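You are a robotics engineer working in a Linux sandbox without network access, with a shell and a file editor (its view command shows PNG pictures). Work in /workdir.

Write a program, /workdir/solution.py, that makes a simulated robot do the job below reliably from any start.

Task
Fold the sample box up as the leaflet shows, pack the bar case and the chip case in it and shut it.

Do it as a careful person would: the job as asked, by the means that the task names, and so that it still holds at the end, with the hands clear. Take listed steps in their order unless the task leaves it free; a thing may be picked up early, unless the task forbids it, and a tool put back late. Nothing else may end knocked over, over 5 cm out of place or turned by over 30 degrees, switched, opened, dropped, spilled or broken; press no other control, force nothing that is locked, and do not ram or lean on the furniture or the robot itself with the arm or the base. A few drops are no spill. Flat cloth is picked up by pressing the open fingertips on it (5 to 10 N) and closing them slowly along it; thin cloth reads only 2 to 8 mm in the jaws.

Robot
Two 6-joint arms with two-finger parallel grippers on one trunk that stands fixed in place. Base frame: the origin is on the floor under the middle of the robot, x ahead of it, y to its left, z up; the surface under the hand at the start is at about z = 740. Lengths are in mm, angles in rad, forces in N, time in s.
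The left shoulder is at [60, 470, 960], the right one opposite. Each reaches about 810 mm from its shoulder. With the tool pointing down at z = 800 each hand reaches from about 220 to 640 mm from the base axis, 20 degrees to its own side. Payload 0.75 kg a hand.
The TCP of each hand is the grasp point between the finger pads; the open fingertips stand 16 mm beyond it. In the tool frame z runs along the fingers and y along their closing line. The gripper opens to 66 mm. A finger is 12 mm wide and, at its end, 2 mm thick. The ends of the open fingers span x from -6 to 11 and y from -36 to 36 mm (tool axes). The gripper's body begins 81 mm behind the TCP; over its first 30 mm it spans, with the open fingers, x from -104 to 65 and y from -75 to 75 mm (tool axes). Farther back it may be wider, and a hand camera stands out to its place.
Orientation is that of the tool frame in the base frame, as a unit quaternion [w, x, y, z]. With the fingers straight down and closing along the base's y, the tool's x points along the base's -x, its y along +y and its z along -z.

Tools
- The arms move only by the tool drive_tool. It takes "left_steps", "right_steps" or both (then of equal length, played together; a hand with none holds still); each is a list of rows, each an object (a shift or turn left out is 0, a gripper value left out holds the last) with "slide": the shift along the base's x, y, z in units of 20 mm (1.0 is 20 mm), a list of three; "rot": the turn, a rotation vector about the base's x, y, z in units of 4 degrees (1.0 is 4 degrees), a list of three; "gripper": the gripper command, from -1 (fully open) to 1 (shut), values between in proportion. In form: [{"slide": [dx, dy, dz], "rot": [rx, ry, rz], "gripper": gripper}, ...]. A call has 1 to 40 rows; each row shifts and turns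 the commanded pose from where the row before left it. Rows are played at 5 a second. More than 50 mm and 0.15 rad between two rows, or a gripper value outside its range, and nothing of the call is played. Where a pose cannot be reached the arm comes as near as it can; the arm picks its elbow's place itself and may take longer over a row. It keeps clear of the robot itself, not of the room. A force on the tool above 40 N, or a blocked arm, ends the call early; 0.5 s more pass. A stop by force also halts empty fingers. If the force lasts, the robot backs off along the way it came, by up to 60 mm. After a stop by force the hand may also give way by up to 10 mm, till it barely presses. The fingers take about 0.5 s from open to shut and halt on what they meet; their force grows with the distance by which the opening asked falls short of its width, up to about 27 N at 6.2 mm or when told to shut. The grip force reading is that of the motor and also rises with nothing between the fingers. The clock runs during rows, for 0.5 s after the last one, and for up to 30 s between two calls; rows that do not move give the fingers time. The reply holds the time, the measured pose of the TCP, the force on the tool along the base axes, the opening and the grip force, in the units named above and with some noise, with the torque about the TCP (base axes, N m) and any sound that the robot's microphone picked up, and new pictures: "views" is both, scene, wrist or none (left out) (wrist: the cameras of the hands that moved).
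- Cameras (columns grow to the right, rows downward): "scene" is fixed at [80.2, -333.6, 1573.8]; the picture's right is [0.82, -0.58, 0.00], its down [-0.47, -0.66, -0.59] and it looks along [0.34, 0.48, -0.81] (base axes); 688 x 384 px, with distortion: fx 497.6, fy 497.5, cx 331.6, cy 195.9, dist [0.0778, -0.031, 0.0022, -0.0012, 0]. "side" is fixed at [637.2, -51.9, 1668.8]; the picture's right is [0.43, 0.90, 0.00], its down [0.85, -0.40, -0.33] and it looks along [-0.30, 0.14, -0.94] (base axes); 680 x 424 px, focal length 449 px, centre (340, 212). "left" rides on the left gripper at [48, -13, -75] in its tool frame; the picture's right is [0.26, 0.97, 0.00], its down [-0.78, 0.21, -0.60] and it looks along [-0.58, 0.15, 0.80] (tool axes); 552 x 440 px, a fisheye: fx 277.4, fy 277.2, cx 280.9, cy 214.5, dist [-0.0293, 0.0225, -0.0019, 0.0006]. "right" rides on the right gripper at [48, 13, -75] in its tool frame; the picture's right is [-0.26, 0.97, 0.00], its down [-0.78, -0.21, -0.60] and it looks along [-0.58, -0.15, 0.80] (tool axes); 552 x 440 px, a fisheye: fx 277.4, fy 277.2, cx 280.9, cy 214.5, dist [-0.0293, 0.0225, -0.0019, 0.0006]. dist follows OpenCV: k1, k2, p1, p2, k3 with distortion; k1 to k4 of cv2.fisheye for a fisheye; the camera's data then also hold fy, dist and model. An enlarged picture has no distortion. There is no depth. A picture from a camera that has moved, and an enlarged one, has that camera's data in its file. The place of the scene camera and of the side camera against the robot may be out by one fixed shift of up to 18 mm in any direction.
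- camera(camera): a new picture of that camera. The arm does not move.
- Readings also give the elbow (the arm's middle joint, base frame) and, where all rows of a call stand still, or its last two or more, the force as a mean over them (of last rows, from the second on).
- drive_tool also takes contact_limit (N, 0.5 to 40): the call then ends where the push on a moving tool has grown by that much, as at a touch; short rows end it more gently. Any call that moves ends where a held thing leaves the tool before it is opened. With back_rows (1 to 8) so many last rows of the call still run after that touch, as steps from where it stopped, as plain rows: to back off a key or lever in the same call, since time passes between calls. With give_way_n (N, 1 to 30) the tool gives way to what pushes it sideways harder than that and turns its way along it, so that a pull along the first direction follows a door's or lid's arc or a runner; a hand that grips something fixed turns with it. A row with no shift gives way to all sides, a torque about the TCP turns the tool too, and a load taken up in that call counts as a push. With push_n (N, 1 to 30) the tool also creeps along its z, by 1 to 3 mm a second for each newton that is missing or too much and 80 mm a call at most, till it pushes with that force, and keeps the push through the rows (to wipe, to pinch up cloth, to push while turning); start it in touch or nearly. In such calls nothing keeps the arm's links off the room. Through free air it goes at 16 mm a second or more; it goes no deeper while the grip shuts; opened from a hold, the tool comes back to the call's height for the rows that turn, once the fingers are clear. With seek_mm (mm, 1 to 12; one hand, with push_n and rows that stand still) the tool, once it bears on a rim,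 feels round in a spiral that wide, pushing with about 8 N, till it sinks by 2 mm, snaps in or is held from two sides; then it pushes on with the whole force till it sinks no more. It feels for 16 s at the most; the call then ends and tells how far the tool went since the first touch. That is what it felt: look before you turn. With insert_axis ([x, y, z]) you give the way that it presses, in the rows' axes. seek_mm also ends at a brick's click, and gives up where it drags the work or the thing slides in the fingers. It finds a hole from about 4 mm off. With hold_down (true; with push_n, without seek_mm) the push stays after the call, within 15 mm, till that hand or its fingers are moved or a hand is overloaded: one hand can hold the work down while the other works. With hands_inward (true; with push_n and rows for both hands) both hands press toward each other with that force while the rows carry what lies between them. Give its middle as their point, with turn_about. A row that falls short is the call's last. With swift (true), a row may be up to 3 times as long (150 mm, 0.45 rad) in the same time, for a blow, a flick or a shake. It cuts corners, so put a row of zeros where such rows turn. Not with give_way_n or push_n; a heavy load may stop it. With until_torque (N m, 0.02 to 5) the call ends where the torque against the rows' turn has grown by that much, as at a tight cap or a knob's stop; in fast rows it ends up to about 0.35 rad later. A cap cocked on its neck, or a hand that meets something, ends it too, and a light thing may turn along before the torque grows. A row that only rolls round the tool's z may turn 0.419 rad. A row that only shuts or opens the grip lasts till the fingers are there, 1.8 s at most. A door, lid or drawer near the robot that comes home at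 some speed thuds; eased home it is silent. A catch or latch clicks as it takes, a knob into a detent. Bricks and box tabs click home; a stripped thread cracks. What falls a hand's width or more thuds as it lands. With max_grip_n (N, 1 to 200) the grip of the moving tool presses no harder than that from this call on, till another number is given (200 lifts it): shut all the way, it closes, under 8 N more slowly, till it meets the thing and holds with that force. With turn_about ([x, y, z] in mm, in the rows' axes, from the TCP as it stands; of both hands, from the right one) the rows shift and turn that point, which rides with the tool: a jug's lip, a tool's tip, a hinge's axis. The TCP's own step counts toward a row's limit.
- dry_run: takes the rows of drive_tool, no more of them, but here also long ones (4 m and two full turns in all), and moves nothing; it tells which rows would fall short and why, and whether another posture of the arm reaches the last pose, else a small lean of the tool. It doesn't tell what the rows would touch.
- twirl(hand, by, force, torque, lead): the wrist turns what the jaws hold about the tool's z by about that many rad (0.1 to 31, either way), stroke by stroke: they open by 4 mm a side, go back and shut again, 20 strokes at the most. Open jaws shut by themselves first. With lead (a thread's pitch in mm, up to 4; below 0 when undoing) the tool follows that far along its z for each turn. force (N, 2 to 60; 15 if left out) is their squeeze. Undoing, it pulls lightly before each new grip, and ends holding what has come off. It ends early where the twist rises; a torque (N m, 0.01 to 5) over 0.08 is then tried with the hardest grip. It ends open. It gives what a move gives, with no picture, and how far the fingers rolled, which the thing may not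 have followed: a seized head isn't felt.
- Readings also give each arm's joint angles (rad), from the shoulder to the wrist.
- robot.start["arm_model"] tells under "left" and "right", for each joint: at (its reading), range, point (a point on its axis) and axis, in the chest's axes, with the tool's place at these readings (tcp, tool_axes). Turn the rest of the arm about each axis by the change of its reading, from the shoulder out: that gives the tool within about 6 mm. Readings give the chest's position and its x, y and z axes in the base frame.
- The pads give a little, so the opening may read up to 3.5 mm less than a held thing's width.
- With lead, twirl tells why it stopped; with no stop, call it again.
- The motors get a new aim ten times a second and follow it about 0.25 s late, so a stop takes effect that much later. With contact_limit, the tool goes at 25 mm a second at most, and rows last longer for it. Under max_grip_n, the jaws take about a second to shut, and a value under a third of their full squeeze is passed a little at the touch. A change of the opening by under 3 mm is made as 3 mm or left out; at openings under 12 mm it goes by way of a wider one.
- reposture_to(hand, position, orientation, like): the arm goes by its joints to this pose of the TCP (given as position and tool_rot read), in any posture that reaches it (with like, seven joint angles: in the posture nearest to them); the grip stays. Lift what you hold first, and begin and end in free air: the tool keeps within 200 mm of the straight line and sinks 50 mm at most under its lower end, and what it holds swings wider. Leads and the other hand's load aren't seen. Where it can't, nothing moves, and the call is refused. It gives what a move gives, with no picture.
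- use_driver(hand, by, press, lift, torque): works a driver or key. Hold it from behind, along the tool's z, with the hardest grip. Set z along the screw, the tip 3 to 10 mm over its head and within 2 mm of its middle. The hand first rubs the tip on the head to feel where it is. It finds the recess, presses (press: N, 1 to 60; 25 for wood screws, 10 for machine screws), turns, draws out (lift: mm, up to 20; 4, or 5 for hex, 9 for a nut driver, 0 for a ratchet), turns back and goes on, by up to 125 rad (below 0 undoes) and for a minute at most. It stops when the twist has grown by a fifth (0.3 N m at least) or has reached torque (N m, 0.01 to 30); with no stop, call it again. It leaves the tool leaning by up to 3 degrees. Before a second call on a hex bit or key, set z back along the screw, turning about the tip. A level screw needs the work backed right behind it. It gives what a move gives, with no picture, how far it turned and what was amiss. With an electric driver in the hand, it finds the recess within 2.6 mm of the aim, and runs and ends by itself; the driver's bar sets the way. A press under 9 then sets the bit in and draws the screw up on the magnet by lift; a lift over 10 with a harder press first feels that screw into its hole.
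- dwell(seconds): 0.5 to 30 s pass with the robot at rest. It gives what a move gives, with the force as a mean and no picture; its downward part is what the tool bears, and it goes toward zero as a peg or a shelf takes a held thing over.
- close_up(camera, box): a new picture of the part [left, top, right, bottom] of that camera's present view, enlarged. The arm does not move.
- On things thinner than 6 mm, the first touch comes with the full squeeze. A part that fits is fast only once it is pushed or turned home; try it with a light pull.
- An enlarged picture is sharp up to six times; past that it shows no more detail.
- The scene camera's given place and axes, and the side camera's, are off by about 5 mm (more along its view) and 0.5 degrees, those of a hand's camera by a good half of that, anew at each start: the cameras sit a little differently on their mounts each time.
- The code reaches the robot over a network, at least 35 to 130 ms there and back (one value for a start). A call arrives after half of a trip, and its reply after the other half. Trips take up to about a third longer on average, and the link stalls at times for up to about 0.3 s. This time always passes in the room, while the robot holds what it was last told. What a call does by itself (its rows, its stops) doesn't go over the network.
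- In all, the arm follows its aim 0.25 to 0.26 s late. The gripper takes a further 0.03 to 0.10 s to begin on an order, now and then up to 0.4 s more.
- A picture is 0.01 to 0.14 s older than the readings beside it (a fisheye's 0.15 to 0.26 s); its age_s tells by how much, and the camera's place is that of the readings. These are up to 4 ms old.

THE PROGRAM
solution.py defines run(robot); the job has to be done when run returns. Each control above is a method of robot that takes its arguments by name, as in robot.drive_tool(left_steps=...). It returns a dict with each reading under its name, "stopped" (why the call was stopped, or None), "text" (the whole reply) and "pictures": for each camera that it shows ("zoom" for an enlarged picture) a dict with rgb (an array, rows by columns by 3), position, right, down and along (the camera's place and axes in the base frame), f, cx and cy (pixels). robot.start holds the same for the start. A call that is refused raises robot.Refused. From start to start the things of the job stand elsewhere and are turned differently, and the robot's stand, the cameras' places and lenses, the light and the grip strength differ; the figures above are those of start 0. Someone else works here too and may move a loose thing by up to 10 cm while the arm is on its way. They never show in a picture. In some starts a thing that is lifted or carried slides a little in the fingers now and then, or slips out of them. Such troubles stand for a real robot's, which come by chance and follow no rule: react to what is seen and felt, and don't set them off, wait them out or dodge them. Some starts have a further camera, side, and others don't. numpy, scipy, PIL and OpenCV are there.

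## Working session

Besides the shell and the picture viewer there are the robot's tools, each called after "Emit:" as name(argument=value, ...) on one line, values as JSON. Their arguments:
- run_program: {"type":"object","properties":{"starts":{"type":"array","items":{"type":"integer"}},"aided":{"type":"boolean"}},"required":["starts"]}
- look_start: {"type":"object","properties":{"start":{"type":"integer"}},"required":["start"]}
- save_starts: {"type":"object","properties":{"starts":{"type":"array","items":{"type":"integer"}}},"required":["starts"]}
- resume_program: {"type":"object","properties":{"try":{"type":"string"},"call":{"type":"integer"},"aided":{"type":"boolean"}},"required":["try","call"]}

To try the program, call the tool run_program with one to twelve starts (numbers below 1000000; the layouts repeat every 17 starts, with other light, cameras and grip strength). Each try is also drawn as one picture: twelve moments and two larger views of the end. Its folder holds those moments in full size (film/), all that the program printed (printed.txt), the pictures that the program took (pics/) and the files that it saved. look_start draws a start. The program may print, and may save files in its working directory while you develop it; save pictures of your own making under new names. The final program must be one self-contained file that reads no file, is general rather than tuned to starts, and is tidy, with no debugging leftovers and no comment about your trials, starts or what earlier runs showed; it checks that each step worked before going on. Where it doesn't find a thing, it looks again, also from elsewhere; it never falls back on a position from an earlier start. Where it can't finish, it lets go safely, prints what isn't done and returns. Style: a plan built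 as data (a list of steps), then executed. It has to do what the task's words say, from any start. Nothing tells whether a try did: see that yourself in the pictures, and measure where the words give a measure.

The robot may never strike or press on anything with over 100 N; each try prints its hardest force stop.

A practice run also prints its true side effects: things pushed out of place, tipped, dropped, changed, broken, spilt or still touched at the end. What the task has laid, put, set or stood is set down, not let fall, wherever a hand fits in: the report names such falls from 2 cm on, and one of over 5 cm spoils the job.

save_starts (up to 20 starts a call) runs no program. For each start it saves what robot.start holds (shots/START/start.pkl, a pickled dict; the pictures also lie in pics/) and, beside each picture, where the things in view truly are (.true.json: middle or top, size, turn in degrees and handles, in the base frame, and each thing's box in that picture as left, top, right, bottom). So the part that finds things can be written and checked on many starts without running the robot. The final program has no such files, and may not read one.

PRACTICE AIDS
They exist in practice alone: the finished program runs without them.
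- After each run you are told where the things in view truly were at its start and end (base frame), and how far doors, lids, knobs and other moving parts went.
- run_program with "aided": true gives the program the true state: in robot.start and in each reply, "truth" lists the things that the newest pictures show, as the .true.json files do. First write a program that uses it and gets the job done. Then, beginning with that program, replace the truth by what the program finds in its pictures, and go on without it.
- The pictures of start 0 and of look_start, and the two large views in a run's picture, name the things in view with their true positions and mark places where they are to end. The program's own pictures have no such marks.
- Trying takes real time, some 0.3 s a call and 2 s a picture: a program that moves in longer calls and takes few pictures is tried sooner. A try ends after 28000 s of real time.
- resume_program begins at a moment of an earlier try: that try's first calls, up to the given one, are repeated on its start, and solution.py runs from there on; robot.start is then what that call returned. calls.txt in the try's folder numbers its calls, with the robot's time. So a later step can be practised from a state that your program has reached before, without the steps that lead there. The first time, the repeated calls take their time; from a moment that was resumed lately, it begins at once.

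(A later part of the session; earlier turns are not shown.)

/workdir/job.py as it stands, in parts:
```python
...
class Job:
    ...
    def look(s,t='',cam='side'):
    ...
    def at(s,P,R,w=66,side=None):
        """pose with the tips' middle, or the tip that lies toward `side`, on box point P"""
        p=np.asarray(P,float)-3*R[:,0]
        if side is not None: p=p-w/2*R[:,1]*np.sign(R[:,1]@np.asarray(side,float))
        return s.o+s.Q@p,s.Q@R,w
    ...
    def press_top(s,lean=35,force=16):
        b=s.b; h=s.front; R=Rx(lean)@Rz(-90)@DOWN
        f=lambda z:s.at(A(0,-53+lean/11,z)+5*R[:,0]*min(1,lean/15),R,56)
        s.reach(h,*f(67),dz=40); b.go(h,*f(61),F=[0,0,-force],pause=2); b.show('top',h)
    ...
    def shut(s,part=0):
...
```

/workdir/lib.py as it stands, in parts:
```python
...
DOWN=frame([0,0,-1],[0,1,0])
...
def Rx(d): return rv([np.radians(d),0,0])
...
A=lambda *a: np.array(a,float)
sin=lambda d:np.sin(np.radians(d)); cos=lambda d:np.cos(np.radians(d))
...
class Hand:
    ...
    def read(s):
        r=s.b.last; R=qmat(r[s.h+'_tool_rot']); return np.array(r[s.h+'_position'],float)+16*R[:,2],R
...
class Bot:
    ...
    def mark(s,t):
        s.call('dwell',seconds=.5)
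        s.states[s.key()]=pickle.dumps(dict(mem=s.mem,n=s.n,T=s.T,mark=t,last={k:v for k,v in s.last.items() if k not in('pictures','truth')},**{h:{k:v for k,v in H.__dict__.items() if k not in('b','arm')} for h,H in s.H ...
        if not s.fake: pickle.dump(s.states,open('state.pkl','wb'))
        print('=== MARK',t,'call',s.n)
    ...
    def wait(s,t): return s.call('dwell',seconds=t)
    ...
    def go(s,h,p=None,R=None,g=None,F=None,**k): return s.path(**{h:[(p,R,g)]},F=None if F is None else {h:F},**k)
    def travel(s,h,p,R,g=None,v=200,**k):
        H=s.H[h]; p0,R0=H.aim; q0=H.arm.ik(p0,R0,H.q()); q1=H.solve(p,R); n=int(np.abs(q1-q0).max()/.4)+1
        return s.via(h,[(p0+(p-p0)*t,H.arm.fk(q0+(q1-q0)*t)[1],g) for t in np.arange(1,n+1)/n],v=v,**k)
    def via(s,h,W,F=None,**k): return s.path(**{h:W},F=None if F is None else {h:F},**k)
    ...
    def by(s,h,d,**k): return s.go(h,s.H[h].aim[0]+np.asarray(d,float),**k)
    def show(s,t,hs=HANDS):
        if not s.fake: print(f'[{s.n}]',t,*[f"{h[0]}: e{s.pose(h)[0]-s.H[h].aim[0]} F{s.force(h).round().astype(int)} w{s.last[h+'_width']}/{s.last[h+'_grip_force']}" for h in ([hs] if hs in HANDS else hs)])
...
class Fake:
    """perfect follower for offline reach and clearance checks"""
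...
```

```bash
cd /workdir; cat job.py
```

```text
from lib import *
WORK=A(370,6,740)
SHIFT=A(2.4,-1.9,0)
class Job:
    def __init__(s,robot):
        s.b=b=Bot(robot); b.start13(); s.back,s.front='left','right'
        s.o,s.Q=b.mem.get('box',(WORK,np.eye(3)))
    def look(s,t='',cam='side'):
        b=s.b
        if b.fake: return
        if cam: b.cam(cam)
        T=b.T; b.angles(t)
        if 'sample box' not in T: print('NOT SEEN'); return
        c=A(*T['sample box']['centre']); yaw=T['sample box']['yaw']
        P=[(A(0,0),c[:2])]+[(A(*f),A(*T[n]['pivot'][:2])) for n,f in(('back wall',(0,56.5)),('front wall',(0,-56.5)),('left side',(-71.5,0)),('right side',(71.5,0))) if n in T]
        ax=[np.degrees(np.arctan2(T[n]['axis'][1],T[n]['axis'][0]))+d for n,d in(('back wall',0),('front wall',180),('left side',-90),('right side',90)) if n in T]
        yaw+=np.mean([0]+[(a-yaw+180)%360-180 for a in ax]); Q=Rz(yaw)
        c=np.mean([p-Q[:2,:2]@f for f,p in P],0)
        s.o,s.Q=A(*c,740)+SHIFT+np.cross([0,0,-.0048],A(*c,0)-A(324,120,0)),Rz(yaw-.275); b.mem['box']=s.o,s.Q
    def at(s,P,R,w=66,side=None):
        """pose with the tips' middle, or the tip that lies toward `side`, on box point P"""
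        p=np.asarray(P,float)-3*R[:,0]
        if side is not None: p=p-w/2*R[:,1]*np.sign(R[:,1]@np.asarray(side,float))
        return s.o+s.Q@p,s.Q@R,w
    def up(s,h,z=860):
        b=s.b; p=b.H[h].aim[0]; b.go(h,A(p[0],p[1],max(z,p[2])),learn=0)
    def away(s,h):
        s.up(h); sg=1 if h=='left' else -1; s.b.travel(h,A(330,sg*300,900),Rz(-sg*60)@DOWN)
    def reach(s,h,p,R,w,dz=60):
        b=s.b; b.travel(h,p+A(0,0,dz),R,w); b.go(h,p,pause=1); b.settle(h,.8)
    def hold(s,h,u,v,lean=28,force=18,w=56):
        sg=1 if h=='left' else -1; R=Rx(-sg*lean)@Rz(sg*90)@DOWN; b=s.b
        s.reach(h,*s.at((u,v,7),R,w)); b.go(h,*s.at((u,v,3),R,w),F=[0,0,-force],pause=1); b.show('hold',h)
    def case(s,name):
        b=s.b; t=b.T.get(name) or {'bar case':dict(centre=[367,-175],yaw=-153),'chip case':dict(centre=[540,-120],yaw=-175)}[name]
        return A(*t['centre'][:2],746)+SHIFT,t['yaw']
    def pick(s,name):
        b=s.b; h=s.front; s.look(); c,yaw=s.case(name); lean=Ry(-20)@DOWN
        R=max((Rz(yaw+k)@lean for k in(0,180)),key=lambda R:b.H[h].margin(c,R))
        s.reach(h,c-3*R[:,0]+A(0,0,22),R,66); b.go(h,c-3*R[:,0],learn=0); b.go(h,g=0,pause=4,learn=0); b.show('grip',h); return lean
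    def park(s,name,P):
        b=s.b; h=s.front; R=Rz(90)@s.pick(name)
        b.by(h,(0,0,30),v=60,learn=0); b.travel(h,A(*P,776),R,v=120,pause=1); b.go(h,A(*P,746),v=40,learn=0); b.go(h,g=66,pause=3,learn=0); s.up(h)
    def drag(s,goal=WORK):
        b=s.b; h=s.back; R=Rx(-12)@Rz(-90)@DOWN
        for i in range(3):
            s.reach(h,*s.at((0,40,7),R),dz=30); F=[0,0,-12]; b.go(h,*s.at((0,40,3),R),F=F,pause=1)
            d=goal-s.o; s.o,s.Q=goal+d*min(14/(np.linalg.norm(d)+1e-6),1),np.eye(3); b.go(h,*s.at((0,40,3),R),F=F,v=50,pause=2); b.show('drag',h); s.up(h,800); s.away(h); s.look('dragged')
            if np.linalg.norm(s.o-goal)<6: break
    def pinch_roll(s,h,edge,out,R0,angle=32,span=64.5):
        """lift the free edge at box point `edge` whose panel runs along `out`"""
        b=s.b; out=A(*out,0); P=A(*edge,3)-span*out; ax=np.cross(out,[0,0,1]); F=A(0,0,-14); G=F-3*s.Q@out; w=min(66,span+4)
        f=lambda a,w,dz=0:s.at(P+A(0,0,dz),rv(ax*np.radians(a))@R0,w,-out)
        s.reach(h,*f(-1.5,w,5)); b.go(h,*f(-1.5,w),F=F,pause=1,v=30)
        b.go(h,*f(-1.5,span-1.5)[:2],span-5,F=G,pause=3); b.show('pinch',h)
        b.via(h,[f(a,span-2)[:2] for a in np.linspace(5,angle,5)],F=G*.75,pause=8); b.show('rolled',h); s.look(cam=h)
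        b.go(h,*f(angle,66,2),pause=2,learn=0)
        return f
    def side(s,sg):
        b=s.b; h=s.back; v=25; out=A(sg,0,0); R0=Rx(-15)@Rz(-90)@DOWN
        f=s.pinch_roll(h,(sg*129.5,v),(sg,0),R0)
        b.go(h,*f(10,66,8),learn=0); s.look('released',h)
        R=lambda lean:Ry(sg*lean)@R0
        tip=lambda u,z,lean:s.at((sg*u,v,z),R(lean),66,out)
        b.go(h,*tip(134,3,3),learn=0)
        arc=lambda t,r:(71.5+r*cos(t)+1.5*sin(t),1.5+r*sin(t)-1.5*cos(t))
        W=[tip(124,4,4),tip(116,18,6),tip(*arc(45,46),6)]+[tip(*arc(t,46),l) for t,l in((60,6),(80,3),(100,0),(120,0),(139,0))]
        b.via(h,W,v=60,learn=0); b.go(h,*tip(*arc(150,46),-5),F=s.Q@A(-sg*sin(146),0,cos(146))*10,v=30,pause=1); b.show('over',h); s.look(cam=h); b.wait(10); s.look(cam=h)
        b.via(h,W[:3:-1],v=80,learn=0); s.up(h); s.look('side done',h)
    def ear(s,sg,sv):
        b=s.b; h=s.back if sv>0 else s.front; k=sg*sv
        def f(a,w,side=88,r=45,l=33,dz=0):
            e=A(sg*cos(side),0,sin(side)); n=A(-sg*sin(side),0,cos(side))
            return s.at(A(sg*71.5,sv*53.3,1.5+dz)+l*e+r*(A(0,sv*cos(a),0)+n*sin(a)),Rz(k*(a-90))@DOWN,w)
        b.travel(h,*f(-10,50,dz=65),pause=1); b.go(h,*f(-10,50),pause=1); b.go(h,g=0,pause=3,learn=0)
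        b.via(h,[f(a,0)[:2] for a in np.linspace(-3,153,25)],w=40,learn=0); s.look('twisted',h); b.wait(9)
        b.via(h,[f(a,0)[:2] for a in np.linspace(146,92,9)],learn=0); b.go(h,g=20,pause=1,learn=0); s.up(h,850); s.look('ear done',h)
    def grip_side(s,sg=1,v=16,force=16):
        b=s.b; h=s.back; R=Rx(-30)@Rz(90)@DOWN; f=lambda u,w,dz=0:s.at((sg*u,v,43+dz),R,w)
        b.travel(h,*f(72,44,50),pause=1); b.go(h,*f(72,44),pause=1); b.settle(h); b.go(h,g=0,pause=3,learn=0)
        b.go(h,F=[0,0,-force],pause=1); b.show('grip side',h)
    def ungrip_side(s):
        b=s.b; h=s.back; b.by(h,(0,0,1),learn=0,pause=1); b.go(h,g=24,pause=2,learn=0); s.away(h)
    def front_lift(s):
        b=s.b; h=s.front; u=50
        f=s.pinch_roll(h,(u,-180.3),(0,-1),DOWN,28,62.5); b.go(h,*f(8,66,8),learn=0); s.look('released',h)
        b.go(h,*s.at((u,-190,6),Rx(10)@DOWN,66,(0,-1,0)),learn=0)
    def front_up(s):
        b=s.b; h=s.front; u=50
        tip=lambda v,z,lean,w:s.at((u,v,z),Rx(lean)@DOWN,w,(0,-1,0))
        arc=lambda t,r=50:(-56.5-r*cos(t)-1.5*sin(t),1.5+r*sin(t)-1.5*cos(t))
        b.go(h,*tip(-188,4,35,52),pause=1); b.go(h,*tip(-170,4,35,52),v=40,learn=0); s.look('under',h)
        b.via(h,[tip(-160,25,35,52),tip(-143,48,35,52)],v=50,learn=0); s.look('lifted',h)
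        W=[tip(-110,44,35,52)]+[tip(*arc(t),l,52) for t,l in((55,35),(75,33),(93,30))]
        b.via(h,W,v=50,learn=0); b.show('up'); s.look('up',h); b.wait(6)
        b.via(h,W[-2:0:-1]+[tip(-110,50,35,60),tip(-150,110,35,60)],learn=0); s.look('front done',h)
    def roll_in(s):
        b=s.b; h=s.front; u=-14
        def tip(a,T,lean,r=44,off=0):
            d=lambda t:A(-cos(t),sin(t)); p=A(-56.5,1.5)+57.8*d(a)+6.9*d(a+np.clip(T-a-22,0,95))+r*d(T)+(1.5+off)*d(T-90)
            return s.at((u,*p),Rx(lean)@DOWN,66 if T<170 else min(66,(p[0]+60)/cos(lean)),(0,1,0))
        b.travel(h,*tip(48,58,42,70,35)); b.via(h,[tip(48,58,42,48,35),tip(48,58,42,40,12)],pause=1)
        b.via(h,[tip(*x) for x in((52,64,42,40),(62,80,40),(75,105,40),(86,130,36),(90,155,30,46),(90,175,25,47))],v=50,learn=0); s.look('175',h); b.show('',h)
        b.via(h,[tip(90,T,np.interp(T,(175,235),(25,6)),49) for T in range(180,251,5)],v=25,learn=0,pause=2); s.look('250',h); b.show('',h)
    def lock(s):
        b=s.b; h=s.front; u=-14
        f=lambda lean,w,z=13:s.at((u,-58,z),Rx(lean)@DOWN,w,(0,-1,0))
        for lean,w in((8,22),(16,15),(22,10)):
            b.go(h,*f(lean,w)[:2],w-6,w=10,learn=0,pause=1); s.look(f'lean {lean}',h); b.show('',h)
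        b.go(h,g=0,pause=3,learn=0); s.look('shut',h); b.show('',h)
        b.go(h,*f(0,10)[:2],learn=0,pause=1); s.look('back',h); b.show('',h)
        b.go(h,g=b.last[h+'_width']+20,pause=2,learn=0); s.up(h); s.look('inner done',h)
    def press_top(s,lean=35,force=16):
        b=s.b; h=s.front; R=Rx(lean)@Rz(-90)@DOWN
        f=lambda z:s.at(A(0,-53+lean/11,z)+5*R[:,0]*min(1,lean/15),R,56)
        s.reach(h,*f(67),dz=40); b.go(h,*f(61),F=[0,0,-force],pause=2); b.show('top',h)
    def on_flap(s,bw,lid,flap,w=0,r=18,off=0,play=0):
        d=lambda t:A(0,cos(t),sin(t)); T=bw+lid+flap
        return s.at(A(0,56.5,1.5)+58.1*d(bw)+102.8*d(bw+lid)+r*d(T)+off*d(T+90),Rx(T+play-90)@DOWN,w)
    def back_up(s):
        b=s.b; h=s.back; u=0
        b.travel(h,*s.at((u,235,130),DOWN)); f=s.pinch_roll(h,(u,267.5),(0,1),DOWN,32,58); b.go(h,*f(8,66,8),learn=0); s.look('released',h)
        tip=lambda v,z,lean,w=40:s.at((u,v,z),Rx(-lean)@DOWN,w,(0,1,0))
        b.go(h,*tip(277,5,46),pause=1); b.via(h,[tip(258,4,46),s.on_flap(0,14,30,40)],v=40,learn=0); s.look('under',h)
        b.go(h,g=0,pause=3,learn=0); b.show('grip',h); s.look('grip',h)
        K=[(0,14,30),(3,30,25),(40,28,10),(70,12,5),(95,0,0)]
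        for k in range(4): b.via(h,s.chain(K[k:k+2]),v=70,learn=0); s.look(K[k+1],h)
        b.show(''); b.wait(8); b.via(h,s.chain([K[-1],(58,8,5)]),v=70,learn=0); b.go(h,g=40,pause=2,learn=0); b.go(h,*s.on_flap(58,8,5,40,80),learn=0); s.look('back done',h)
    def lid(s):
        """hinge, direction and inner normal of the resting lid"""
        b=s.b; bw,lid=b.mem['lid']=tuple(b.T[n]['now'] if n in b.T and not b.fake else x for n,x in zip(('back wall','lid'),b.mem.get('lid',(48,8)))); d=lambda t:A(0,cos(t),sin(t))
        return A(0,56.5,1.5)+58.1*d(bw),d(bw+lid),d(bw+lid+90)
    def wing(s,sg,top=118):
        b=s.b; h=s.back; s.look(); o,e,n=s.lid()
        def f(a,w=0,ds=0,r=40):
            d=A(sg*cos(a),0,0)+sin(a)*n
            return s.at(o+(66+ds)*e+A(sg*66.7,0,0)+r*d,frame(-e,-(cos(a)*n-A(sg*sin(a),0,0))),w)
        b.travel(h,*f(0,60,100),pause=1); b.go(h,*f(0,60),pause=1); s.look('at wing',h); b.go(h,g=0,pause=3,learn=0); b.show('grip',h)
        b.via(h,[f(a)[:2] for a in np.linspace(6,top,20)],learn=0); s.look('twisted',h); b.show('',h); b.wait(3)
        b.via(h,[f(a)[:2] for a in np.linspace(top-6,66,9)],learn=0); b.go(h,g=30,pause=1,learn=0); b.go(h,*f(66,30,100),learn=0); s.look('wing',h)
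    def squeeze(s,sg):
        b=s.b; h=s.back; s.look(); o,e,n=s.lid(); U=A(sg,0,0)
        def f(a,B,dn=0,ds=0):
            pa=A(66.7+40*cos(a)+3*sin(a),40*sin(a)-3*cos(a)); m=(pa+B)/2; y=pa-B
            return s.at(o+(70+ds)*e+m[0]*U+(m[1]+dn)*n,frame(-e,-(y[0]*U+y[1]*n)),min(66,np.linalg.norm(y)))
        B=lambda a:A(np.interp(a,(45,90,120,160),(60,52,43,31)),np.interp(a,(45,90,120,145),(-18,-12,-5,-1.5)))
        b.travel(h,*f(45,B(45),dn=-45,ds=90)); b.via(h,[f(45,B(45),dn=-45),f(45,B(45))],learn=0); s.look('nested',h)
        W=[f(a,B(a)) for a in range(52,158,7)]
        b.via(h,W[:8],learn=0); s.look('100',h); b.via(h,W[8:],learn=0,pause=2); s.look('squeezed',h); b.show('',h); b.wait(8)
        b.via(h,W[-2:2:-1]+[f(66,B(66),dn=-30),f(66,B(66),dn=-30,ds=90)],learn=0); s.look('wing done',h)
    def flap(s):
        b=s.b; h=s.back; s.look(); s.lid(); bw,lid=b.mem['lid']; K0=(bw,lid,0); K1=(36,6,97)
        b.travel(h,*s.on_flap(*K0,60,80),pause=1); b.go(h,*s.on_flap(*K0,60),pause=1); b.go(h,g=0,pause=3,learn=0); b.show('grip',h)
        b.via(h,s.chain([K0,K1],14),learn=0); s.look('flap bent',h); b.show(''); b.wait(7)
        K2=(42,7,55); b.via(h,s.chain([K1,K2],6),learn=0); b.go(h,g=40,pause=2,learn=0); b.go(h,*s.on_flap(*K2,40,70),learn=0); s.up(h,960); s.look('flap done',h)
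    def chain(s,K,n=4):
        K=np.array(K,float); return [s.on_flap(*(a+(c-a)*t))[:2] for a,c in zip(K,K[1:]) for t in np.arange(1,n+1)/n]
    def pack(s,name,z,turn):
        b=s.b; h=s.front; R=Rz(turn)@s.pick(name)
        b.by(h,(0,0,95),v=80,learn=0); f=lambda dz:s.at((0,2,z+6+dz),R)[:2]
        b.travel(h,*f(75),v=120,pause=1); b.settle(h); b.go(h,*f(0),v=50,learn=0,pause=1); b.show('down',h)
        b.go(h,g=b.last[h+'_width']+8,pause=2,learn=0); b.go(h,*f(100),learn=0); s.look('packed',h)
        if not b.fake: print(b.T.get(name))
    def shut(s,part=0):
        b=s.b; L,H=s.back,s.front; d=lambda t:A(0,cos(t),sin(t))
        H1=lambda bw:A(0,56.5,1.5)+58.1*d(bw)
        push=lambda bw,E,lean,off=0,w=60:s.at(H1(bw)+45*d(E)+(1.5+off)*d(E-90),Rx(-lean)@DOWN,w,(0,-1,1))
        RH=Rx(55)@Rz(-90)@DOWN
        poke=lambda E,a,r,off=0:s.at(H1(90)+102.8*d(E)+r*d(E+a)+(1.5+off+5*abs(sin(E+a-235)))*d(E+a-90),RH,40)
        if not part:
            s.look(); s.press_top(55); low=lambda v,z,w=0:s.at((0,v,z),Rx(-55)@DOWN,w,(0,-1,1))
            b.travel(L,*low(230,150)); b.via(L,[low(200,44),low(150,32)],pause=1); s.look('behind',L)
            b.via(L,[low(*(A(56.5,1.5)+47*d(t)[1:]+1.5*d(t-90)[1:])) for t in np.linspace(35,93,7)],v=50,learn=0); s.look('bw up',H); b.show('')
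            b.via(L,[s.at(H1(91)+x*d(112)+1.5*d(22),Rx(-l)@DOWN,w,(0,-1,1)) for x,l,w in((0,55,10),(15,55,25),(30,55,42),(45,55,60))],v=50,learn=0); s.look('on lid',H)
            b.via(L,[push(90,t,l) for t,l in((120,54),(128,53),(135,52),(142,51))],v=30,learn=0); s.look('142',H); b.show(''); s.look('',L); b.mark('e142')
        b.via(H,[s.at((0,-60,68),RH,56),s.at((0,-92,90),RH,40),s.at((0,-88,125),RH,40),poke(142,55,33,8)],learn=0); s.look('at flap',H)
        b.via(H,[poke(142,a,32) for a in np.linspace(55,124,7)],v=50,learn=0); s.look('poked',H); b.show('')
        b.path(**{L:[push(90,E,l) for E,l in((151,46),(161,41))],H:[poke(151,122,27),poke(161,118,19)]},v=25,learn=0); s.look('161',H); b.show('')
        b.go(H,*poke(161,105,8,40),learn=0); s.look('let go',H)
        b.via(L,[push(90,E,l) for E,l in((168,37),(175,33),(183,28))],v=30,learn=0); s.look('180',H); b.show('')
        R=Rx(30)@Rz(-90)@DOWN; b.go(H,*s.at((0,-40,85),R,56),pause=1); b.go(H,*s.at((0,-40,64),R,56),F=[0,0,-12],pause=3); s.look('pressed',H); b.show('')
        b.wait(8); b.by(L,(0,40,40),learn=0); b.by(H,(0,0,40),learn=0); s.look('free',H); b.wait(20); s.look('later')
```

```bash
cd /workdir; cat vis.py; cat kin.py; cat dev.py; cat cal.py; cat cal2.py; cat mont.py; ls runs; ls runs/047_start13 runs/047_start13/pics | head -80
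```

```text
import numpy as np, cv2
from kin import rod
from dev import project
from scipy.spatial.transform import Rotation as Rot
def mirror(P): return [(-u,v) for u,v in P[::-1]]
def flip(P): return [(u,-v) for u,v in P[::-1]]
def sym(P): return P+mirror(P)
EAR=[(74.5,53.3),(128,53.3),(128,93),(118,113),(74.5,113)]
SIDE=[(71.5,-53.3),(129.5,-53.3),(129.5,53.3),(71.5,53.3)]
WING=[(66.7,121),(76,123),(87,130),(98,144),(108,160),(117,176),(117,191),(66.7,211)]
PANELS={ # parent, hinge point, outward direction, outline
 'base':(None,(0,0),(0,1),sym([(71.5,-56.5),(71.5,56.5)])),
 'rs':('base',(71.5,0),(1,0),SIDE),'ls':('base',(-71.5,0),(-1,0),mirror(SIDE)),
 'rbe':('rs',(0,53.3),(0,1),EAR),'rfe':('rs',(0,-53.3),(0,-1),flip(EAR)),
 'lbe':('ls',(0,53.3),(0,1),mirror(EAR)),'lfe':('ls',(0,-53.3),(0,-1),flip(mirror(EAR))),
 'fw':('base',(0,-56.5),(0,-1),sym([(72,-114.3),(72,-56.5)])),
 'wt':('fw',(0,-114.3),(0,-1),sym([(68.5,-121.2),(68.5,-114.3)])),
 'iw':('wt',(0,-121.2),(0,-1),sym([(21,-177.5),(23,-180.3),(55,-180.3),(57,-177.5),(66,-177.5),(68.5,-121.2)])),
 'bw':('base',(0,56.5),(0,1),sym([(71.5,56.5),(71.5,114.6)])),
 'lid':('bw',(0,114.6),(0,1),sym([(67.5,114.6),(67.5,217.4)])),
 'rlw':('lid',(66.7,0),(1,0),WING),'llw':('lid',(-66.7,0),(-1,0),mirror(WING)),
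 'lf':('lid',(0,217.4),(0,1),sym([(62,217.4),(50.5,267.5)]))}
HALF=1.5
def fold(ang):
    """panel -> (R,t): flat coordinates (u,v,w about mid plane) to box frame (z=0 table)"""
    T={}
    for n,(par,h,d,_) in PANELS.items():
        if par is None: T[n]=(np.eye(3),np.array([0,0,HALF])); continue
        Q=rod((d[1],-d[0],0),np.radians(ang.get(n,0))); h=np.array([*h,0.]); R,t=T[par]
        T[n]=(R@Q,t+R@(h-Q@h))
    return T
def inside(poly,q):
    poly=np.asarray(poly,float); a=poly; b=np.roll(poly,-1,0); x,y=q[...,0,None],q[...,1,None]
    with np.errstate(divide='ignore',invalid='ignore'):
        c=((a[:,1]>y)!=(b[:,1]>y))&(x<(b[:,0]-a[:,0])*(y-a[:,1])/(b[:,1]-a[:,1])+a[:,0])
    return c.sum(-1)%2==1
def rim(step=5):
    """sample points of the flat blank's outline: panel, point, tangent, outward normal"""
    out=[]
    for n,(_,_,_,P) in PANELS.items():
        P=np.array(P,float)
        for a,b in zip(P,np.roll(P,-1,0)):
            L=np.linalg.norm(b-a)
            if L<8: continue
            t=(b-a)/L; nn=np.array([t[1],-t[0]]); m=max(1,int((L-4)/step))
            for s in 2+(np.arange(m)+.5)*(L-4)/m:
                p=a+s*t
                free=not any(inside(Q,p+nn*k) for _,_,_,Q in PANELS.values() for k in(1.5,5))
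                out.append((n,np.r_[p,0],np.r_[t,0],np.r_[nn,0],free))
    return out
RIM=rim()
def cardness(rgb):
    f=rgb.astype(np.float32); L=f.sum(-1); r=np.log((f[...,0]+2)/(f[...,2]+2))
    m=L>np.percentile(L,60); k=np.exp(np.percentile(r[m],15))
    return f[...,0]-k*f[...,2]
def camR(c): return np.column_stack([c['right'],c['down'],c['along']])
def with_pose(c,p,R): return dict(c,position=p,right=R[:,0],down=R[:,1],along=R[:,2])
def fit_flat(c,p,R,sig=(10,.07),ranges=(40,30,20,12,8,5,4,3,3),dbg=None):
    """camera pose (p,R) in the box frame refined on the outline"""
    C=cv2.GaussianBlur(cardness(c['rgb']),(0,0),.7); H,W=C.shape
    Lum=cv2.GaussianBlur(c['rgb'].astype(np.float32).sum(-1),(0,0),.7)
    E=[e for e in RIM if e[4]]; P0=np.array([e[1] for e in E]); T=np.array([e[2] for e in E]); N=np.array([e[3] for e in E])
    x=np.zeros(6); pr=np.r_[[1/sig[0]]*3,[1/sig[1]]*3]
    cam=lambda x: with_pose(c,p+x[:3],Rot.from_rotvec(x[3:]).as_matrix()@R)
    for rg in ranges:
        k=cam(x); facing=((k['position']-P0)*N).sum(1)>0
        P=P0+np.array([0,0,1.])*np.where(facing,2.2,3)[:,None]
        q=project(k,P); t=project(k,P+T)-q; t/=np.linalg.norm(t,axis=1)[:,None]; n=np.c_[t[:,1],-t[:,0]]
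        n*=np.sign(((project(k,P+N)-q)*n).sum(1))[:,None]
        ok=(q>3).all(1)&(q[:,0]<W-4)&(q[:,1]<H-4)&((P-k['position'])@k['along']>10)
        s=np.arange(-rg-3,rg+3.01,.5); G=(q[:,None]+n[:,None]*s[None,:,None]).astype(np.float32)
        S=cv2.remap(C,G[...,0],G[...,1],cv2.INTER_LINEAR,borderMode=cv2.BORDER_REPLICATE); B=cv2.remap(Lum,G[...,0],G[...,1],cv2.INTER_LINEAR,borderMode=cv2.BORDER_REPLICATE)
        g=S[:,4:-8]-S[:,8:-4]; ins=S[:,:-12]; out=S[:,12:]
        good=(ins>.05*B[:,:-12]+3)&(out<.5*ins)&(B[:,12:]>.6*B[:,:-12])
        sc=np.where(good,g,0)*(1-.5*(s[6:-6]/rg)**2); i=sc.argmax(1); ar=np.arange(len(i)); ok&=sc[ar,i]>3
        i=np.clip(i,1,g.shape[1]-2); a,b,d=g[ar,i-1],g[ar,i],g[ar,i+1]; off=s[6:-6][i]+.5*np.clip(.5*(a-d)/np.minimum(a-2*b+d,-1e-6),-1,1)
        J=np.stack([((project(cam(x+e*h),P)-q)*n).sum(1)/h for e,h in zip(np.eye(6),[.1]*3+[1e-3]*3)],1)
        dx=np.zeros(6)
        for it in range(6):
            r=off-J@dx; w=ok*np.where(facing,.5,1)/(1+(r/max(.6,rg/(3+it)))**2)**2/max(1,rg/4)**2
            Hs=J.T@(J*w[:,None])+np.diag(pr**2); dx=np.linalg.solve(Hs,J.T@(w*off)-pr**2*x)
        x+=dx
    r=off-J@dx; inl=ok&(abs(r)<1.5); k=cam(x)
    if dbg is not None:
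        im=cv2.resize(c['rgb'],None,fx=2,fy=2,interpolation=cv2.INTER_CUBIC)
        for qq,o in zip(project(k,P),inl):
            if np.abs(qq).max()<2000: cv2.circle(im,(int(qq[0]*2+1),int(qq[1]*2+1)),2,(0,255,0) if o else (255,0,0),-1)
        dbg.append(im)
    return k['position'],camR(k),inl.sum(),np.sqrt(np.mean(r[inl]**2)) if inl.any() else 9,np.linalg.inv(Hs)
FINGER=np.array([-1.825,8.015,0.345,0.208,0.045,0.092,1.857,0.407,16.])  # x0,x1,slopes, inner offset, inner slope, thickness, outer slope, end
def finger(width,sg,f=FINGER,L=45):
    """eight corners in the tool frame: 4 at the tip then 4 higher"""
    return np.array([(x,sg*(width/2+y),f[8]-l) for l in(0,L) for x,y in((f[0]-f[2]*l,f[4]+f[5]*l),(f[1]+f[3]*l,f[4]+f[5]*l),(f[1]+f[3]*l,f[4]+f[6]+f[7]*l),(f[0]-f[2]*l,f[4]+f[6]+f[7]*l))])
def finger_rim(width,eye,f=FINGER):
    P=[];T=[];N=[];Wt=[]
    for sg in(1,-1):
        V=finger(width,sg,f); mid=V.mean(0)
        def nrm(i):
            n=np.cross(V[i[1]]-V[i[0]],V[i[2]]-V[i[0]]); n/=np.linalg.norm(n); return n*np.sign(n@(V[i[0]]-mid))
        side=[nrm((i,(i+1)%4,i+4)) for i in range(4)]; end=nrm((0,1,2))
        for a,b,n1,n2,m in [(i,i+4,side[i-1],side[i],20) for i in range(4)]+[(i,(i+1)%4,side[i],end,8) for i in(0,2)]:
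            if (n1@(eye-V[a]))*(n2@(eye-V[a]))<0:
                for s in np.linspace(.15,.85,m) if m==8 else np.linspace(.05,1,m):
                    P.append(V[a]+s*(V[b]-V[a])); T.append((V[b]-V[a])/np.linalg.norm(V[b]-V[a])); N.append(n1+n2)
    return np.array(P),np.array(T),np.array(N)
def fit_fingers(c,p,R,width,f=FINGER,dbg=None):
    """camera pose (p,R) in the tool frame refined on the fingers' outline"""
    Lum=cv2.GaussianBlur(c['rgb'].astype(np.float32).max(-1),(0,0),.6); x=np.zeros(6); pr=np.r_[[1/3]*3,[1/.005]*3]
    cam=lambda x: with_pose(c,p+x[:3],Rot.from_rotvec(x[3:]).as_matrix()@R)
    P,T,N=finger_rim(width,p,f)
    for rg in(18,12,6,3,2):
        k=cam(x); q=project(k,P); t=project(k,P+T*.1)-q; t/=np.linalg.norm(t,axis=1)[:,None]; n=np.c_[t[:,1],-t[:,0]]
        n*=np.sign(((project(k,P+N*.1)-q)*n).sum(1))[:,None]
        s=np.arange(-rg-3,rg+3.01,.5); G=(q[:,None]+n[:,None]*s[None,:,None]).astype(np.float32)
        S=cv2.remap(Lum,G[...,0],G[...,1],cv2.INTER_LINEAR,borderMode=cv2.BORDER_REPLICATE)
        g=S[:,8:-4]-S[:,4:-8]; sc=np.where(S[:,12:]>1.7*S[:,:-12],g,0)*(1-.5*(s[6:-6]/rg)**2); i=sc.argmax(1); ar=np.arange(len(i)); ok=sc[ar,i]>10
        i=np.clip(i,1,g.shape[1]-2); a,b,d=g[ar,i-1],g[ar,i],g[ar,i+1]; off=s[6:-6][i]+.5*np.clip(.5*(a-d)/np.minimum(a-2*b+d,-1e-6),-1,1)
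        J=np.stack([((project(cam(x+e*h),P)-q)*n).sum(1)/h for e,h in zip(np.eye(6),[.1]*3+[1e-3]*3)],1); dx=np.zeros(6)
        for it in range(6):
            r=off-J@dx; w=ok/(1+(r/max(.7,rg/(2+it)))**2)**2/max(1,rg/3)**2
            dx=np.linalg.solve(J.T@(J*w[:,None])+np.diag(pr**2),J.T@(w*off)-pr**2*x)
        x+=dx
    r=off-J@dx; inl=ok&(abs(r)<1.5); k=cam(x)
    if dbg is not None: dbg.append((c,p,R,q+n*off[:,None],n,ok,x,r))
    return k['position'],camR(k),inl.sum(),np.sqrt(np.mean(r[inl]**2))
import numpy as np
from scipy.spatial.transform import Rotation as Rot
def rod(a,t):
    x,y,z=a; K=np.array([[0,-z,y],[z,0,-x],[-y,x,0]]); return np.eye(3)+np.sin(t)*K+(1-np.cos(t))*K@K
class Arm:
    def __init__(s,m,chest):
        k=[0,1,3,4,5,6]
        s.at=np.array(m['at'])[k]; s.pt=np.array(m['point'])[k]+chest; s.ax=np.array(m['axis'])[k]; s.ax/=np.linalg.norm(s.ax,axis=1)[:,None]
        s.R=Rot.from_matrix(np.array(m['tool_axes']).T).as_matrix(); s.tip=np.array(m['tcp'])+chest+16*s.R[:,2]; s.range=np.array(m['range'])[k]
    def fk(s,q):
        R=np.eye(3); t=np.zeros(3); P=[];X=[]
        for i in range(6):
            P.append(R@s.pt[i]+t); X.append(R@s.ax[i]); Q=rod(s.ax[i],q[i]-s.at[i]); t=t+R@(s.pt[i]-Q@s.pt[i]); R=R@Q
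        p=R@s.tip+t; X=np.array(X); P=np.array(P)
        s.P=P; s.X=X
        return p,R@s.R,np.vstack([np.cross(X,p-P).T,X.T])
    def ik(s,p,R,q):
        q=np.array(q,float)
        for _ in range(40):
            a,B,J=s.fk(q); e=np.r_[p-a,200*Rot.from_matrix(R@B.T).as_rotvec()]; J[3:]*=200
            if np.abs(e).max()<1e-2: break
            d=np.linalg.solve(J.T@J+4*np.eye(6),J.T@e); q+=d*min(1,.3/np.abs(d).max())
        return q
import json,numpy as np,cv2
from PIL import Image
def load(p):
    c=json.load(open(p+'.json')); c={k:(np.array(v) if isinstance(v,list) else v) for k,v in c.items()}
    c['rgb']=np.array(Image.open(p+'.png').convert('RGB')); return c
def project(c,P):
    P=np.asarray(P,float); d=P-c['position']
    x=d@c['right'];y=d@c['down'];z=d@c['along']
    m=c.get('model')
    if m=='fisheye':
        r=np.hypot(x,y);th=np.arctan2(r,z);k=c['dist']
        td=th*(1+k[0]*th**2+k[1]*th**4+k[2]*th**6+k[3]*th**8);s=td/np.maximum(r,1e-9);a,b=x*s,y*s
    else:
        a,b=x/z,y/z
        if m=='radial':
            k1,k2,p1,p2,k3=c['dist'];r2=a*a+b*b;s=1+k1*r2+k2*r2**2+k3*r2**3
            a,b=a*s+2*p1*a*b+p2*(r2+2*a*a),b*s+p1*(r2+2*b*b)+2*p2*a*b
    return np.stack([c['cx']+c['f']*a,c['cy']+c.get('fy',c['f'])*b],-1)
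def rect(c,o,yaw,u0,u1,v0,v1,res,z):
    u=np.arange(u0,u1,res);v=np.arange(v1,v0,-res);U,V=np.meshgrid(u,v)
    a=np.radians(yaw);P=np.stack([o[0]+U*np.cos(a)-V*np.sin(a),o[1]+U*np.sin(a)+V*np.cos(a),U*0+z],-1)
    q=project(c,P).astype(np.float32)
    return cv2.remap(c['rgb'],q[...,0],q[...,1],cv2.INTER_CUBIC)
def truth(s):
    import glob
    T={}
    for f in glob.glob(f'/workdir/shots/{s}/pics/*.true.json'):
        d=json.load(open(f))
        for t in d['things']: T[t['name']]=t
    return T
import sys,pickle
from lib import *
from vis import *
out,o,Q,model=pickle.load(open(sys.argv[1]+'/cal.pkl','rb'))
res=[]
for h in HANDS:
    D=[d for d in out if d['h']==h]; M=[]
    for d in D:
        c=d['cam']; p,R=d['pose']; tcp=p-16*R[:,2]
        cp=R.T@(np.array(c['position'])-tcp); cR=R.T@camR(c)
        for k in('position','right','down','along'): c[k]=np.array(c[k])
        a=fit_fingers(c,cp,cR,d['w']); M.append((a[0],a[2])); d['cp'],d['cR']=cp,cR
    M0=np.median([m[0] for m in M if m[1]>70],0); print(h,'cam',cp,M0,np.std([m[0] for m in M if m[1]>70],0).round(2),[m[1] for m in M])
    for d in D:
        c=d['cam']; p,R=d['pose']
        P,Rc,n,rms,cov=fit_flat(c,Q.T@(c['position']-o),Q.T@camR(c))
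        Rt=Q@Rc@d['cR'].T; pt=o+Q@P-Rt@(M0-A(0,0,16))
        d['true']=(pt,Rt); d['n']=n; d['sd']=np.sqrt(np.diag(cov))
        print(h,n,round(rms,2),p,pt-p,np.degrees(vec(Rt@R.T)),np.array(d['q'])[[0,1,3,4,5,6]])
        res.append({k:v for k,v in d.items() if k!='cam'})
pickle.dump((res,model),open(sys.argv[1]+'/res.pkl','wb'))
import sys,pickle
from lib import *
from scipy.optimize import least_squares
res,model=pickle.load(open(sys.argv[1]+'/res.pkl','rb'))
res=[d for d in res if d['n']>50]
arms={h:Arm(model[h],A(0,0,960)) for h in HANDS}
for d in res:
    a=arms[d['h']]; d['q6']=a.ik(*d['pose'],np.array(d['q'])[[0,1,3,4,5,6]]); p,R,J=a.fk(d['q6']); d['J']=J
    c=p-110*R[:,2]; d['g']=-np.cross(a.X,c-a.P)[:,2]/1000
    d['e']=np.r_[d['true'][0]-p,vec(d['true'][1]@R.T)]
    d['dq']=np.linalg.solve(J,d['e'])
def fit(feat,nf,name):
    def f(x):
        r=[]
        for d in res:
            i=HANDS.index(d['h']); dq=x[3+6*i:9+6*i]+feat(d,x[21:].reshape(2,-1)[i])
            e=d['J']@dq/1000; p=d['pose'][0]-A(324,120,740); w=A(0,0,x[2]/1000)
            e=e+np.r_[A(x[0],x[1],0)+np.cross(w,p),w]; e[3:]+=d['pose'][1]@x[15+3*i:18+3*i]/1000
            r.append((d['e']-e)*A(1,1,1,200,200,200))
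        return np.r_[np.ravel(r),x[:3]*A(1,1,.1),x[3:15]*.01,x[15:21]*.3,x[21:]*.002]
    s=least_squares(f,np.zeros(21+2*nf),loss='soft_l1',f_scale=.5); r=f(s.x)[:6*len(res)].reshape(-1,6)
    print(name,'rms',np.sqrt((r**2).mean(0)).round(2).tolist(),'\n box',s.x[:3],'off',s.x[3:9],s.x[9:15],'cam',s.x[15:21],'\n',s.x[21:].reshape(2,-1)); return r
fit(lambda d,k:0,0,'offsets')
fit(lambda d,k:k*d['g'],6,'flex')
fit(lambda d,k:k[:6]*d['g']+k[6:]*np.tanh(d['g']/.005),12,'flex+play')
fit(lambda d,k:k[:6]*d['g']+k[6:]*d['sign'],12,'flex+dir')
for d in res: print(d['h'],d['dq']*1000,d['g']*1000,d['sign'].astype(int))
import sys
from PIL import Image
def mont(files,out,cols=2,rot=0,scale=1.0):
    ims=[Image.open(f).convert('RGB').rotate(rot,expand=True) for f in files]
    ims=[i.resize((int(i.width*scale),int(i.height*scale)),Image.LANCZOS) for i in ims]
    w=max(i.width for i in ims);h=max(i.height for i in ims)
    rows=(len(ims)+cols-1)//cols
    M=Image.new('RGB',(w*cols,h*rows))
    for k,i in enumerate(ims): M.paste(i,((k%cols)*w,(k//cols)*h))
    M.save(out)
if __name__=='__main__':
    mont(sys.argv[5:],sys.argv[1],int(sys.argv[2]),int(sys.argv[3]),float(sys.argv[4]))
002_start0
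003_start9
004_start9
005_start13
006_start13
007_start12
007_start13
008_start0
008_start13
009_start13
010_start13
011_start13
012_start13
013_start13
014_start13
015_start13
016_start13
017_start13
018_start13
019_start13
020_start13
021_start13
022_start13
023_start13
024_start13
025_start13
026_start13
027_start13
028_start13
029_start13
030_start13
031_start13
032_start13
033_start13
034_start13
035_start13
036_start13
037_start13
038_start13
039_start13
040_start13
041_start13
042_start13
043_start13
044_start13
045_start13
046_start13
047_start13
runs/047_start13:
calls.txt
film
film.png
pics
printed.txt
solution.py
state.pkl

runs/047_start13/pics:
351_side.json
351_side.png
356_left.json
356_left.png
363_left.json
363_left.png
368_side.json
368_side.png
383_right.json
383_right.png
384_side.json
384_side.png
398_right.json
398_right.png
401_side.json
401_side.png
407_left.json
407_left.png
409_right.json
409_right.png
411_right.json
411_right.png
413_right.json
413_right.png
414_left.json
414_left.png
417_right.json
417_right.png
419_right.json
419_right.png
421_right.json
421_right.png
423_right.json
423_right.png
425_right.json
425_right.png
429_right.json
429_right.png
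433_right.json
433_right.png
435_side.json
435_side.png
```

View /workdir/start0/pics/000_scene.png

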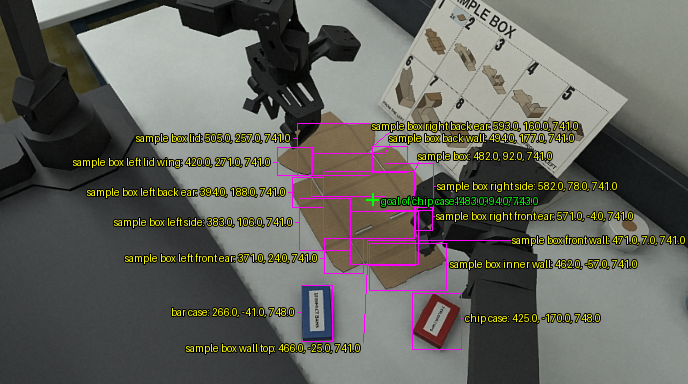

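```bash
cd /workdir; cat runs/047_start13/printed.txt | tail -40; P=runs/047_start13/pics; python3 mont.py a.png 3 0 0.9 $P/407_left.png $P/409_right.png $P/411_right.png $P/413_right.png $P/414_left.png $P/417_right.png; ls runs/047_start13/film
```

```text
      [376.0, 0.0, 742.0] -3.0 1 fw=90 iw=89 lbe=91 lfe=90 llw=94 ls=90 lid=7 lf=4 rbe=91 rfe=90 rs=89 wt=90
[309] grip l: e[-0.5 -0.3 -0.3] F[-6  2  0] w1.8/33.8
     flap bent [376.0, -1.0, 742.0] -4.0 1 iw=85 lid=10 lf=95 rlw=92 wt=95
[311]  l: e[ 0.2 -0.5  1.2] F[-9 14  3] w1.8/33.2 r: e[-0.4 -2.8 -1.5] F[ 3  5 18] w56.3/0.0
     flap done [376.0, -1.0, 742.0] -4.0 0 bw=42 lf=54
=== MARK flap call 318
      [374.0, -5.0, 742.0] -4.0 0 
[327] grip r: e[0.8 1.  0.9] F[-3 -2  4] w50.8/32.8
[333] down r: e[-2.5 -0.3  1.2] F[2 1 6] w50.8/33.0
     packed [374.0, -5.0, 742.0] -4.0 0 
{'name': 'chip case', 'centre': [373.0, -1.0, 751.0], 'size': [80.0, 52.0, 16.0], 'yaw': 85.0, 'tilt': 0, 'foot_top_z': [743.0, 759.0]}
      [374.0, -5.0, 742.0] -4.0 0 
[344] grip r: e[-0.5 -0.1  0.7] F[ 4  3 -5] w48.8/32.6
[348] down r: e[-2.2 -0.7 -0.2] F[0 3 3] w48.8/32.9
     packed [374.0, -5.0, 741.0] -4.0 0 
{'name': 'bar case', 'centre': [371.0, -3.0, 767.0], 'size': [95.0, 50.0, 16.0], 'yaw': 176.0, 'tilt': 0, 'foot_top_z': [759.0, 775.0]}
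=== MARK packed call 352
      [374.0, -5.0, 741.0] -4.0 0 
[356] top r: e[-0.4 -0.3 -1.4] F[-4  1 19] w57.0/0.1
     behind [375.0, -5.0, 741.0] -5.0 0 lid=6
     bw up [376.0, -7.0, 741.0] -6.0 0 bw=90 lid=10
[361]  l: e[2.9 1.3 1. ] F[-6  7  2] w0.0/26.0 r: e[ 0.7 -0.9 -2. ] F[-5 -2 21] w57.2/1.4
     on lid [377.0, -9.0, 741.0] -7.0 0 lid=20
     142 [377.0, -9.0, 741.0] -7.0 0 lid=45
[365]  l: e[3.  0.6 5.6] F[-8  8  4] w60.3/0.5 r: e[ 1.  -1.3 -2. ] F[-3  0 18] w57.4/1.8
      [377.0, -9.0, 741.0] -7.0 0 
=== MARK e142 call 367
     at flap [377.0, -22.0, 741.0] -7.0 0 lid=34
     poked [377.0, -22.0, 741.0] -7.0 0 
[371]  l: e[ 3.  -1.1  4.8] F[-5  5  4] w60.3/0.1 r: e[-0.1 -1.4 -0.2] F[-5 -5  3] w40.5/0.1
     161 [379.0, -39.0, 741.0] -7.0 0 lid=45
[373]  l: e[ 5.6 -1.2 11.1] F[-7 11  9] w60.3/0.4 r: e[ 0.8 -4.7 -2.8] F[ 2 -1  2] w40.5/0.1
     let go [379.0, -39.0, 741.0] -8.0 0 lid=48
     180 [382.0, -53.0, 741.0] -8.0 0 lid=58 lf=52
[377]  l: e[ 6.9 -1.5 21. ] F[-10  19  17] w59.8/0.1 r: e[ 1.8 -6.6 -1.5] F[ 4 -4 -6] w40.5/0.1
     pressed [383.0, -58.0, 741.0] -8.0 0 bw=86 lid=75 lf=120
[380]  l: e[ 6.8 -2.7 13.3] F[1 4 6] w60.5/0.6 r: e[-7.  -1.6 -4.7] F[ 4  2 -2] w55.4/0.0
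     free [383.0, -53.0, 741.0] -7.0 0 bw=65 lbe=89 lid=50 lf=70
     later [383.0, -53.0, 741.0] -7.0 0 
=== MARK shut call 387
00_0s.png
01_27s.png
02_61s.png
03_88s.png
04_119s.png
05_155s.png
06_228s.png
07_289s.png
08_361s.png
09_451s.png
10_623s.png
11_726s.png
```

View /workdir/a.png

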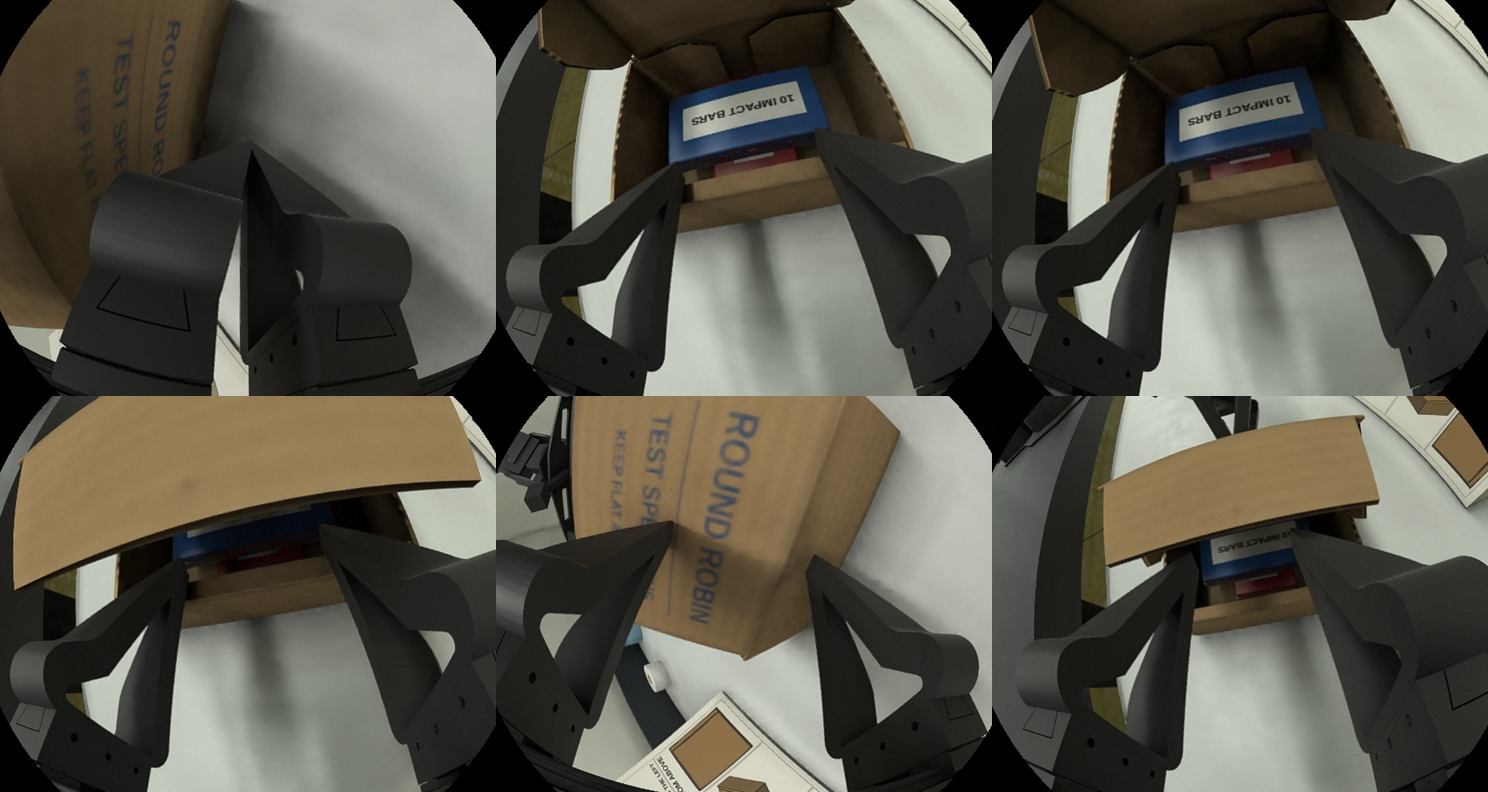

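```bash
cd /workdir
python3 - <<'E'
s=open('job.py').read()
i=s.index('    def shut(s')
s=s[:i]+'''    def shut(s,part=0):
        b=s.b; L,H=s.back,s.front; d=lambda t:A(0,cos(t),sin(t))
        H1=lambda bw:A(0,56.5,1.5)+58.1*d(bw)
        B=lambda E,x:H1(90)+x*d(E)+1.5*d(E-90)
        push=lambda E,x,lean,w=0:s.at(B(E,x),Rx(-lean)@DOWN,w,(0,1,-1))
        def corner(E,a,r,x=61):
            y=B(E,102.8)-1.5*d(E-90)+r*d(E+a)+1.5*d(E+a-90)-B(E,x)
            return push(E,x,180-np.degrees(np.arctan2(y[2],y[1]))%360,np.linalg.norm(y))
        F=A(0,-2,-3)
        if not part:
            s.look(); s.press_top(60,13); low=lambda v,z,w=0:s.at((0,v,z),Rx(-55)@DOWN,w,(0,-1,1))
            b.travel(L,*low(230,150)); b.via(L,[low(200,44),low(150,32)],pause=1); s.look('behind',H)
            b.via(L,[low(*(A(56.5,1.5)+50*d(t)[1:]+1.5*d(t-90)[1:])) for t in np.linspace(35,86,7)],v=50,learn=0); s.look('bw up',H); b.show('')
            b.via(L,[s.at(H1(88)+x*d(E)+2.5*d(E-90),Rx(-55)@DOWN,0) for x,E in((5,100),(30,106),(61,114))],v=50,learn=0); s.look('on lid',H); b.show('')
            b.via(L,[push(E,61,l) for E,l in((122,54),(131,51),(140,47))],v=30,F=F,pause=1); s.look('140',H); b.show('')
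            b.via(L,[push(140,61,47,w) for w in(16,32,48,64)],v=30,F=F,pause=1); s.look('open',L); b.show(''); b.mark('e140')
        b.via(L,[corner(140,a,27) for a in(40,55,70,85)],v=30,F=F); s.look('85',H); b.show('')
        b.via(L,[corner(*x) for x in((140,100,27),(141,118,27),(148,118,24))],v=30,F=F); s.look('148',H); b.show('')
        b.via(L,[corner(*x) for x in((154,114,20),(161,110,15))],v=30,F=F); s.look('161',H); b.show('')
        b.via(L,[push(163,61,6,56),push(165,61,20,56)],v=30,F=F); s.look('let go',H); b.show('')
        b.via(L,[push(170,61,25,30),push(176,70,22,0),push(182,85,20,0)],v=30,F=F,pause=2); s.look('180',H); b.show('')
        b.by(H,(0,-40,30),learn=0); b.go(L,F=[0,0,-10],pause=3); s.look('pressed',H); b.show('')
        b.wait(8); b.by(L,(0,20,60),learn=0); s.look('free',H); b.wait(20); s.look('later')
'''
open('job.py','w').write(s)
E
cat > t.py <<'E'
from job import *
j=Job(Fake('packed')); j.shut()
E
python3 t.py
```

```text
resumed from /workdir/runs/047_start13/state.pkl 352
=== MARK e140 call 362
CLEAR [364] hands 6 slab 156 table 173
REACH [364] left 604 q5 1.4 lim 0.06 [ 1.   1.2  0.3 -0.   1.7  0.9]
CLEAR [365] hands -4 slab 149 table 161
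REACH [365] left 607 q5 1.73 lim -0.05 [ 1.   1.3  0.2 -0.   1.8  0.9]
CLEAR [366] hands 2 slab 151 table 143
REACH [366] left 596 q5 0.99 lim 0.15 [0.9 0.8 1.1 0.3 1.  0.7]
```

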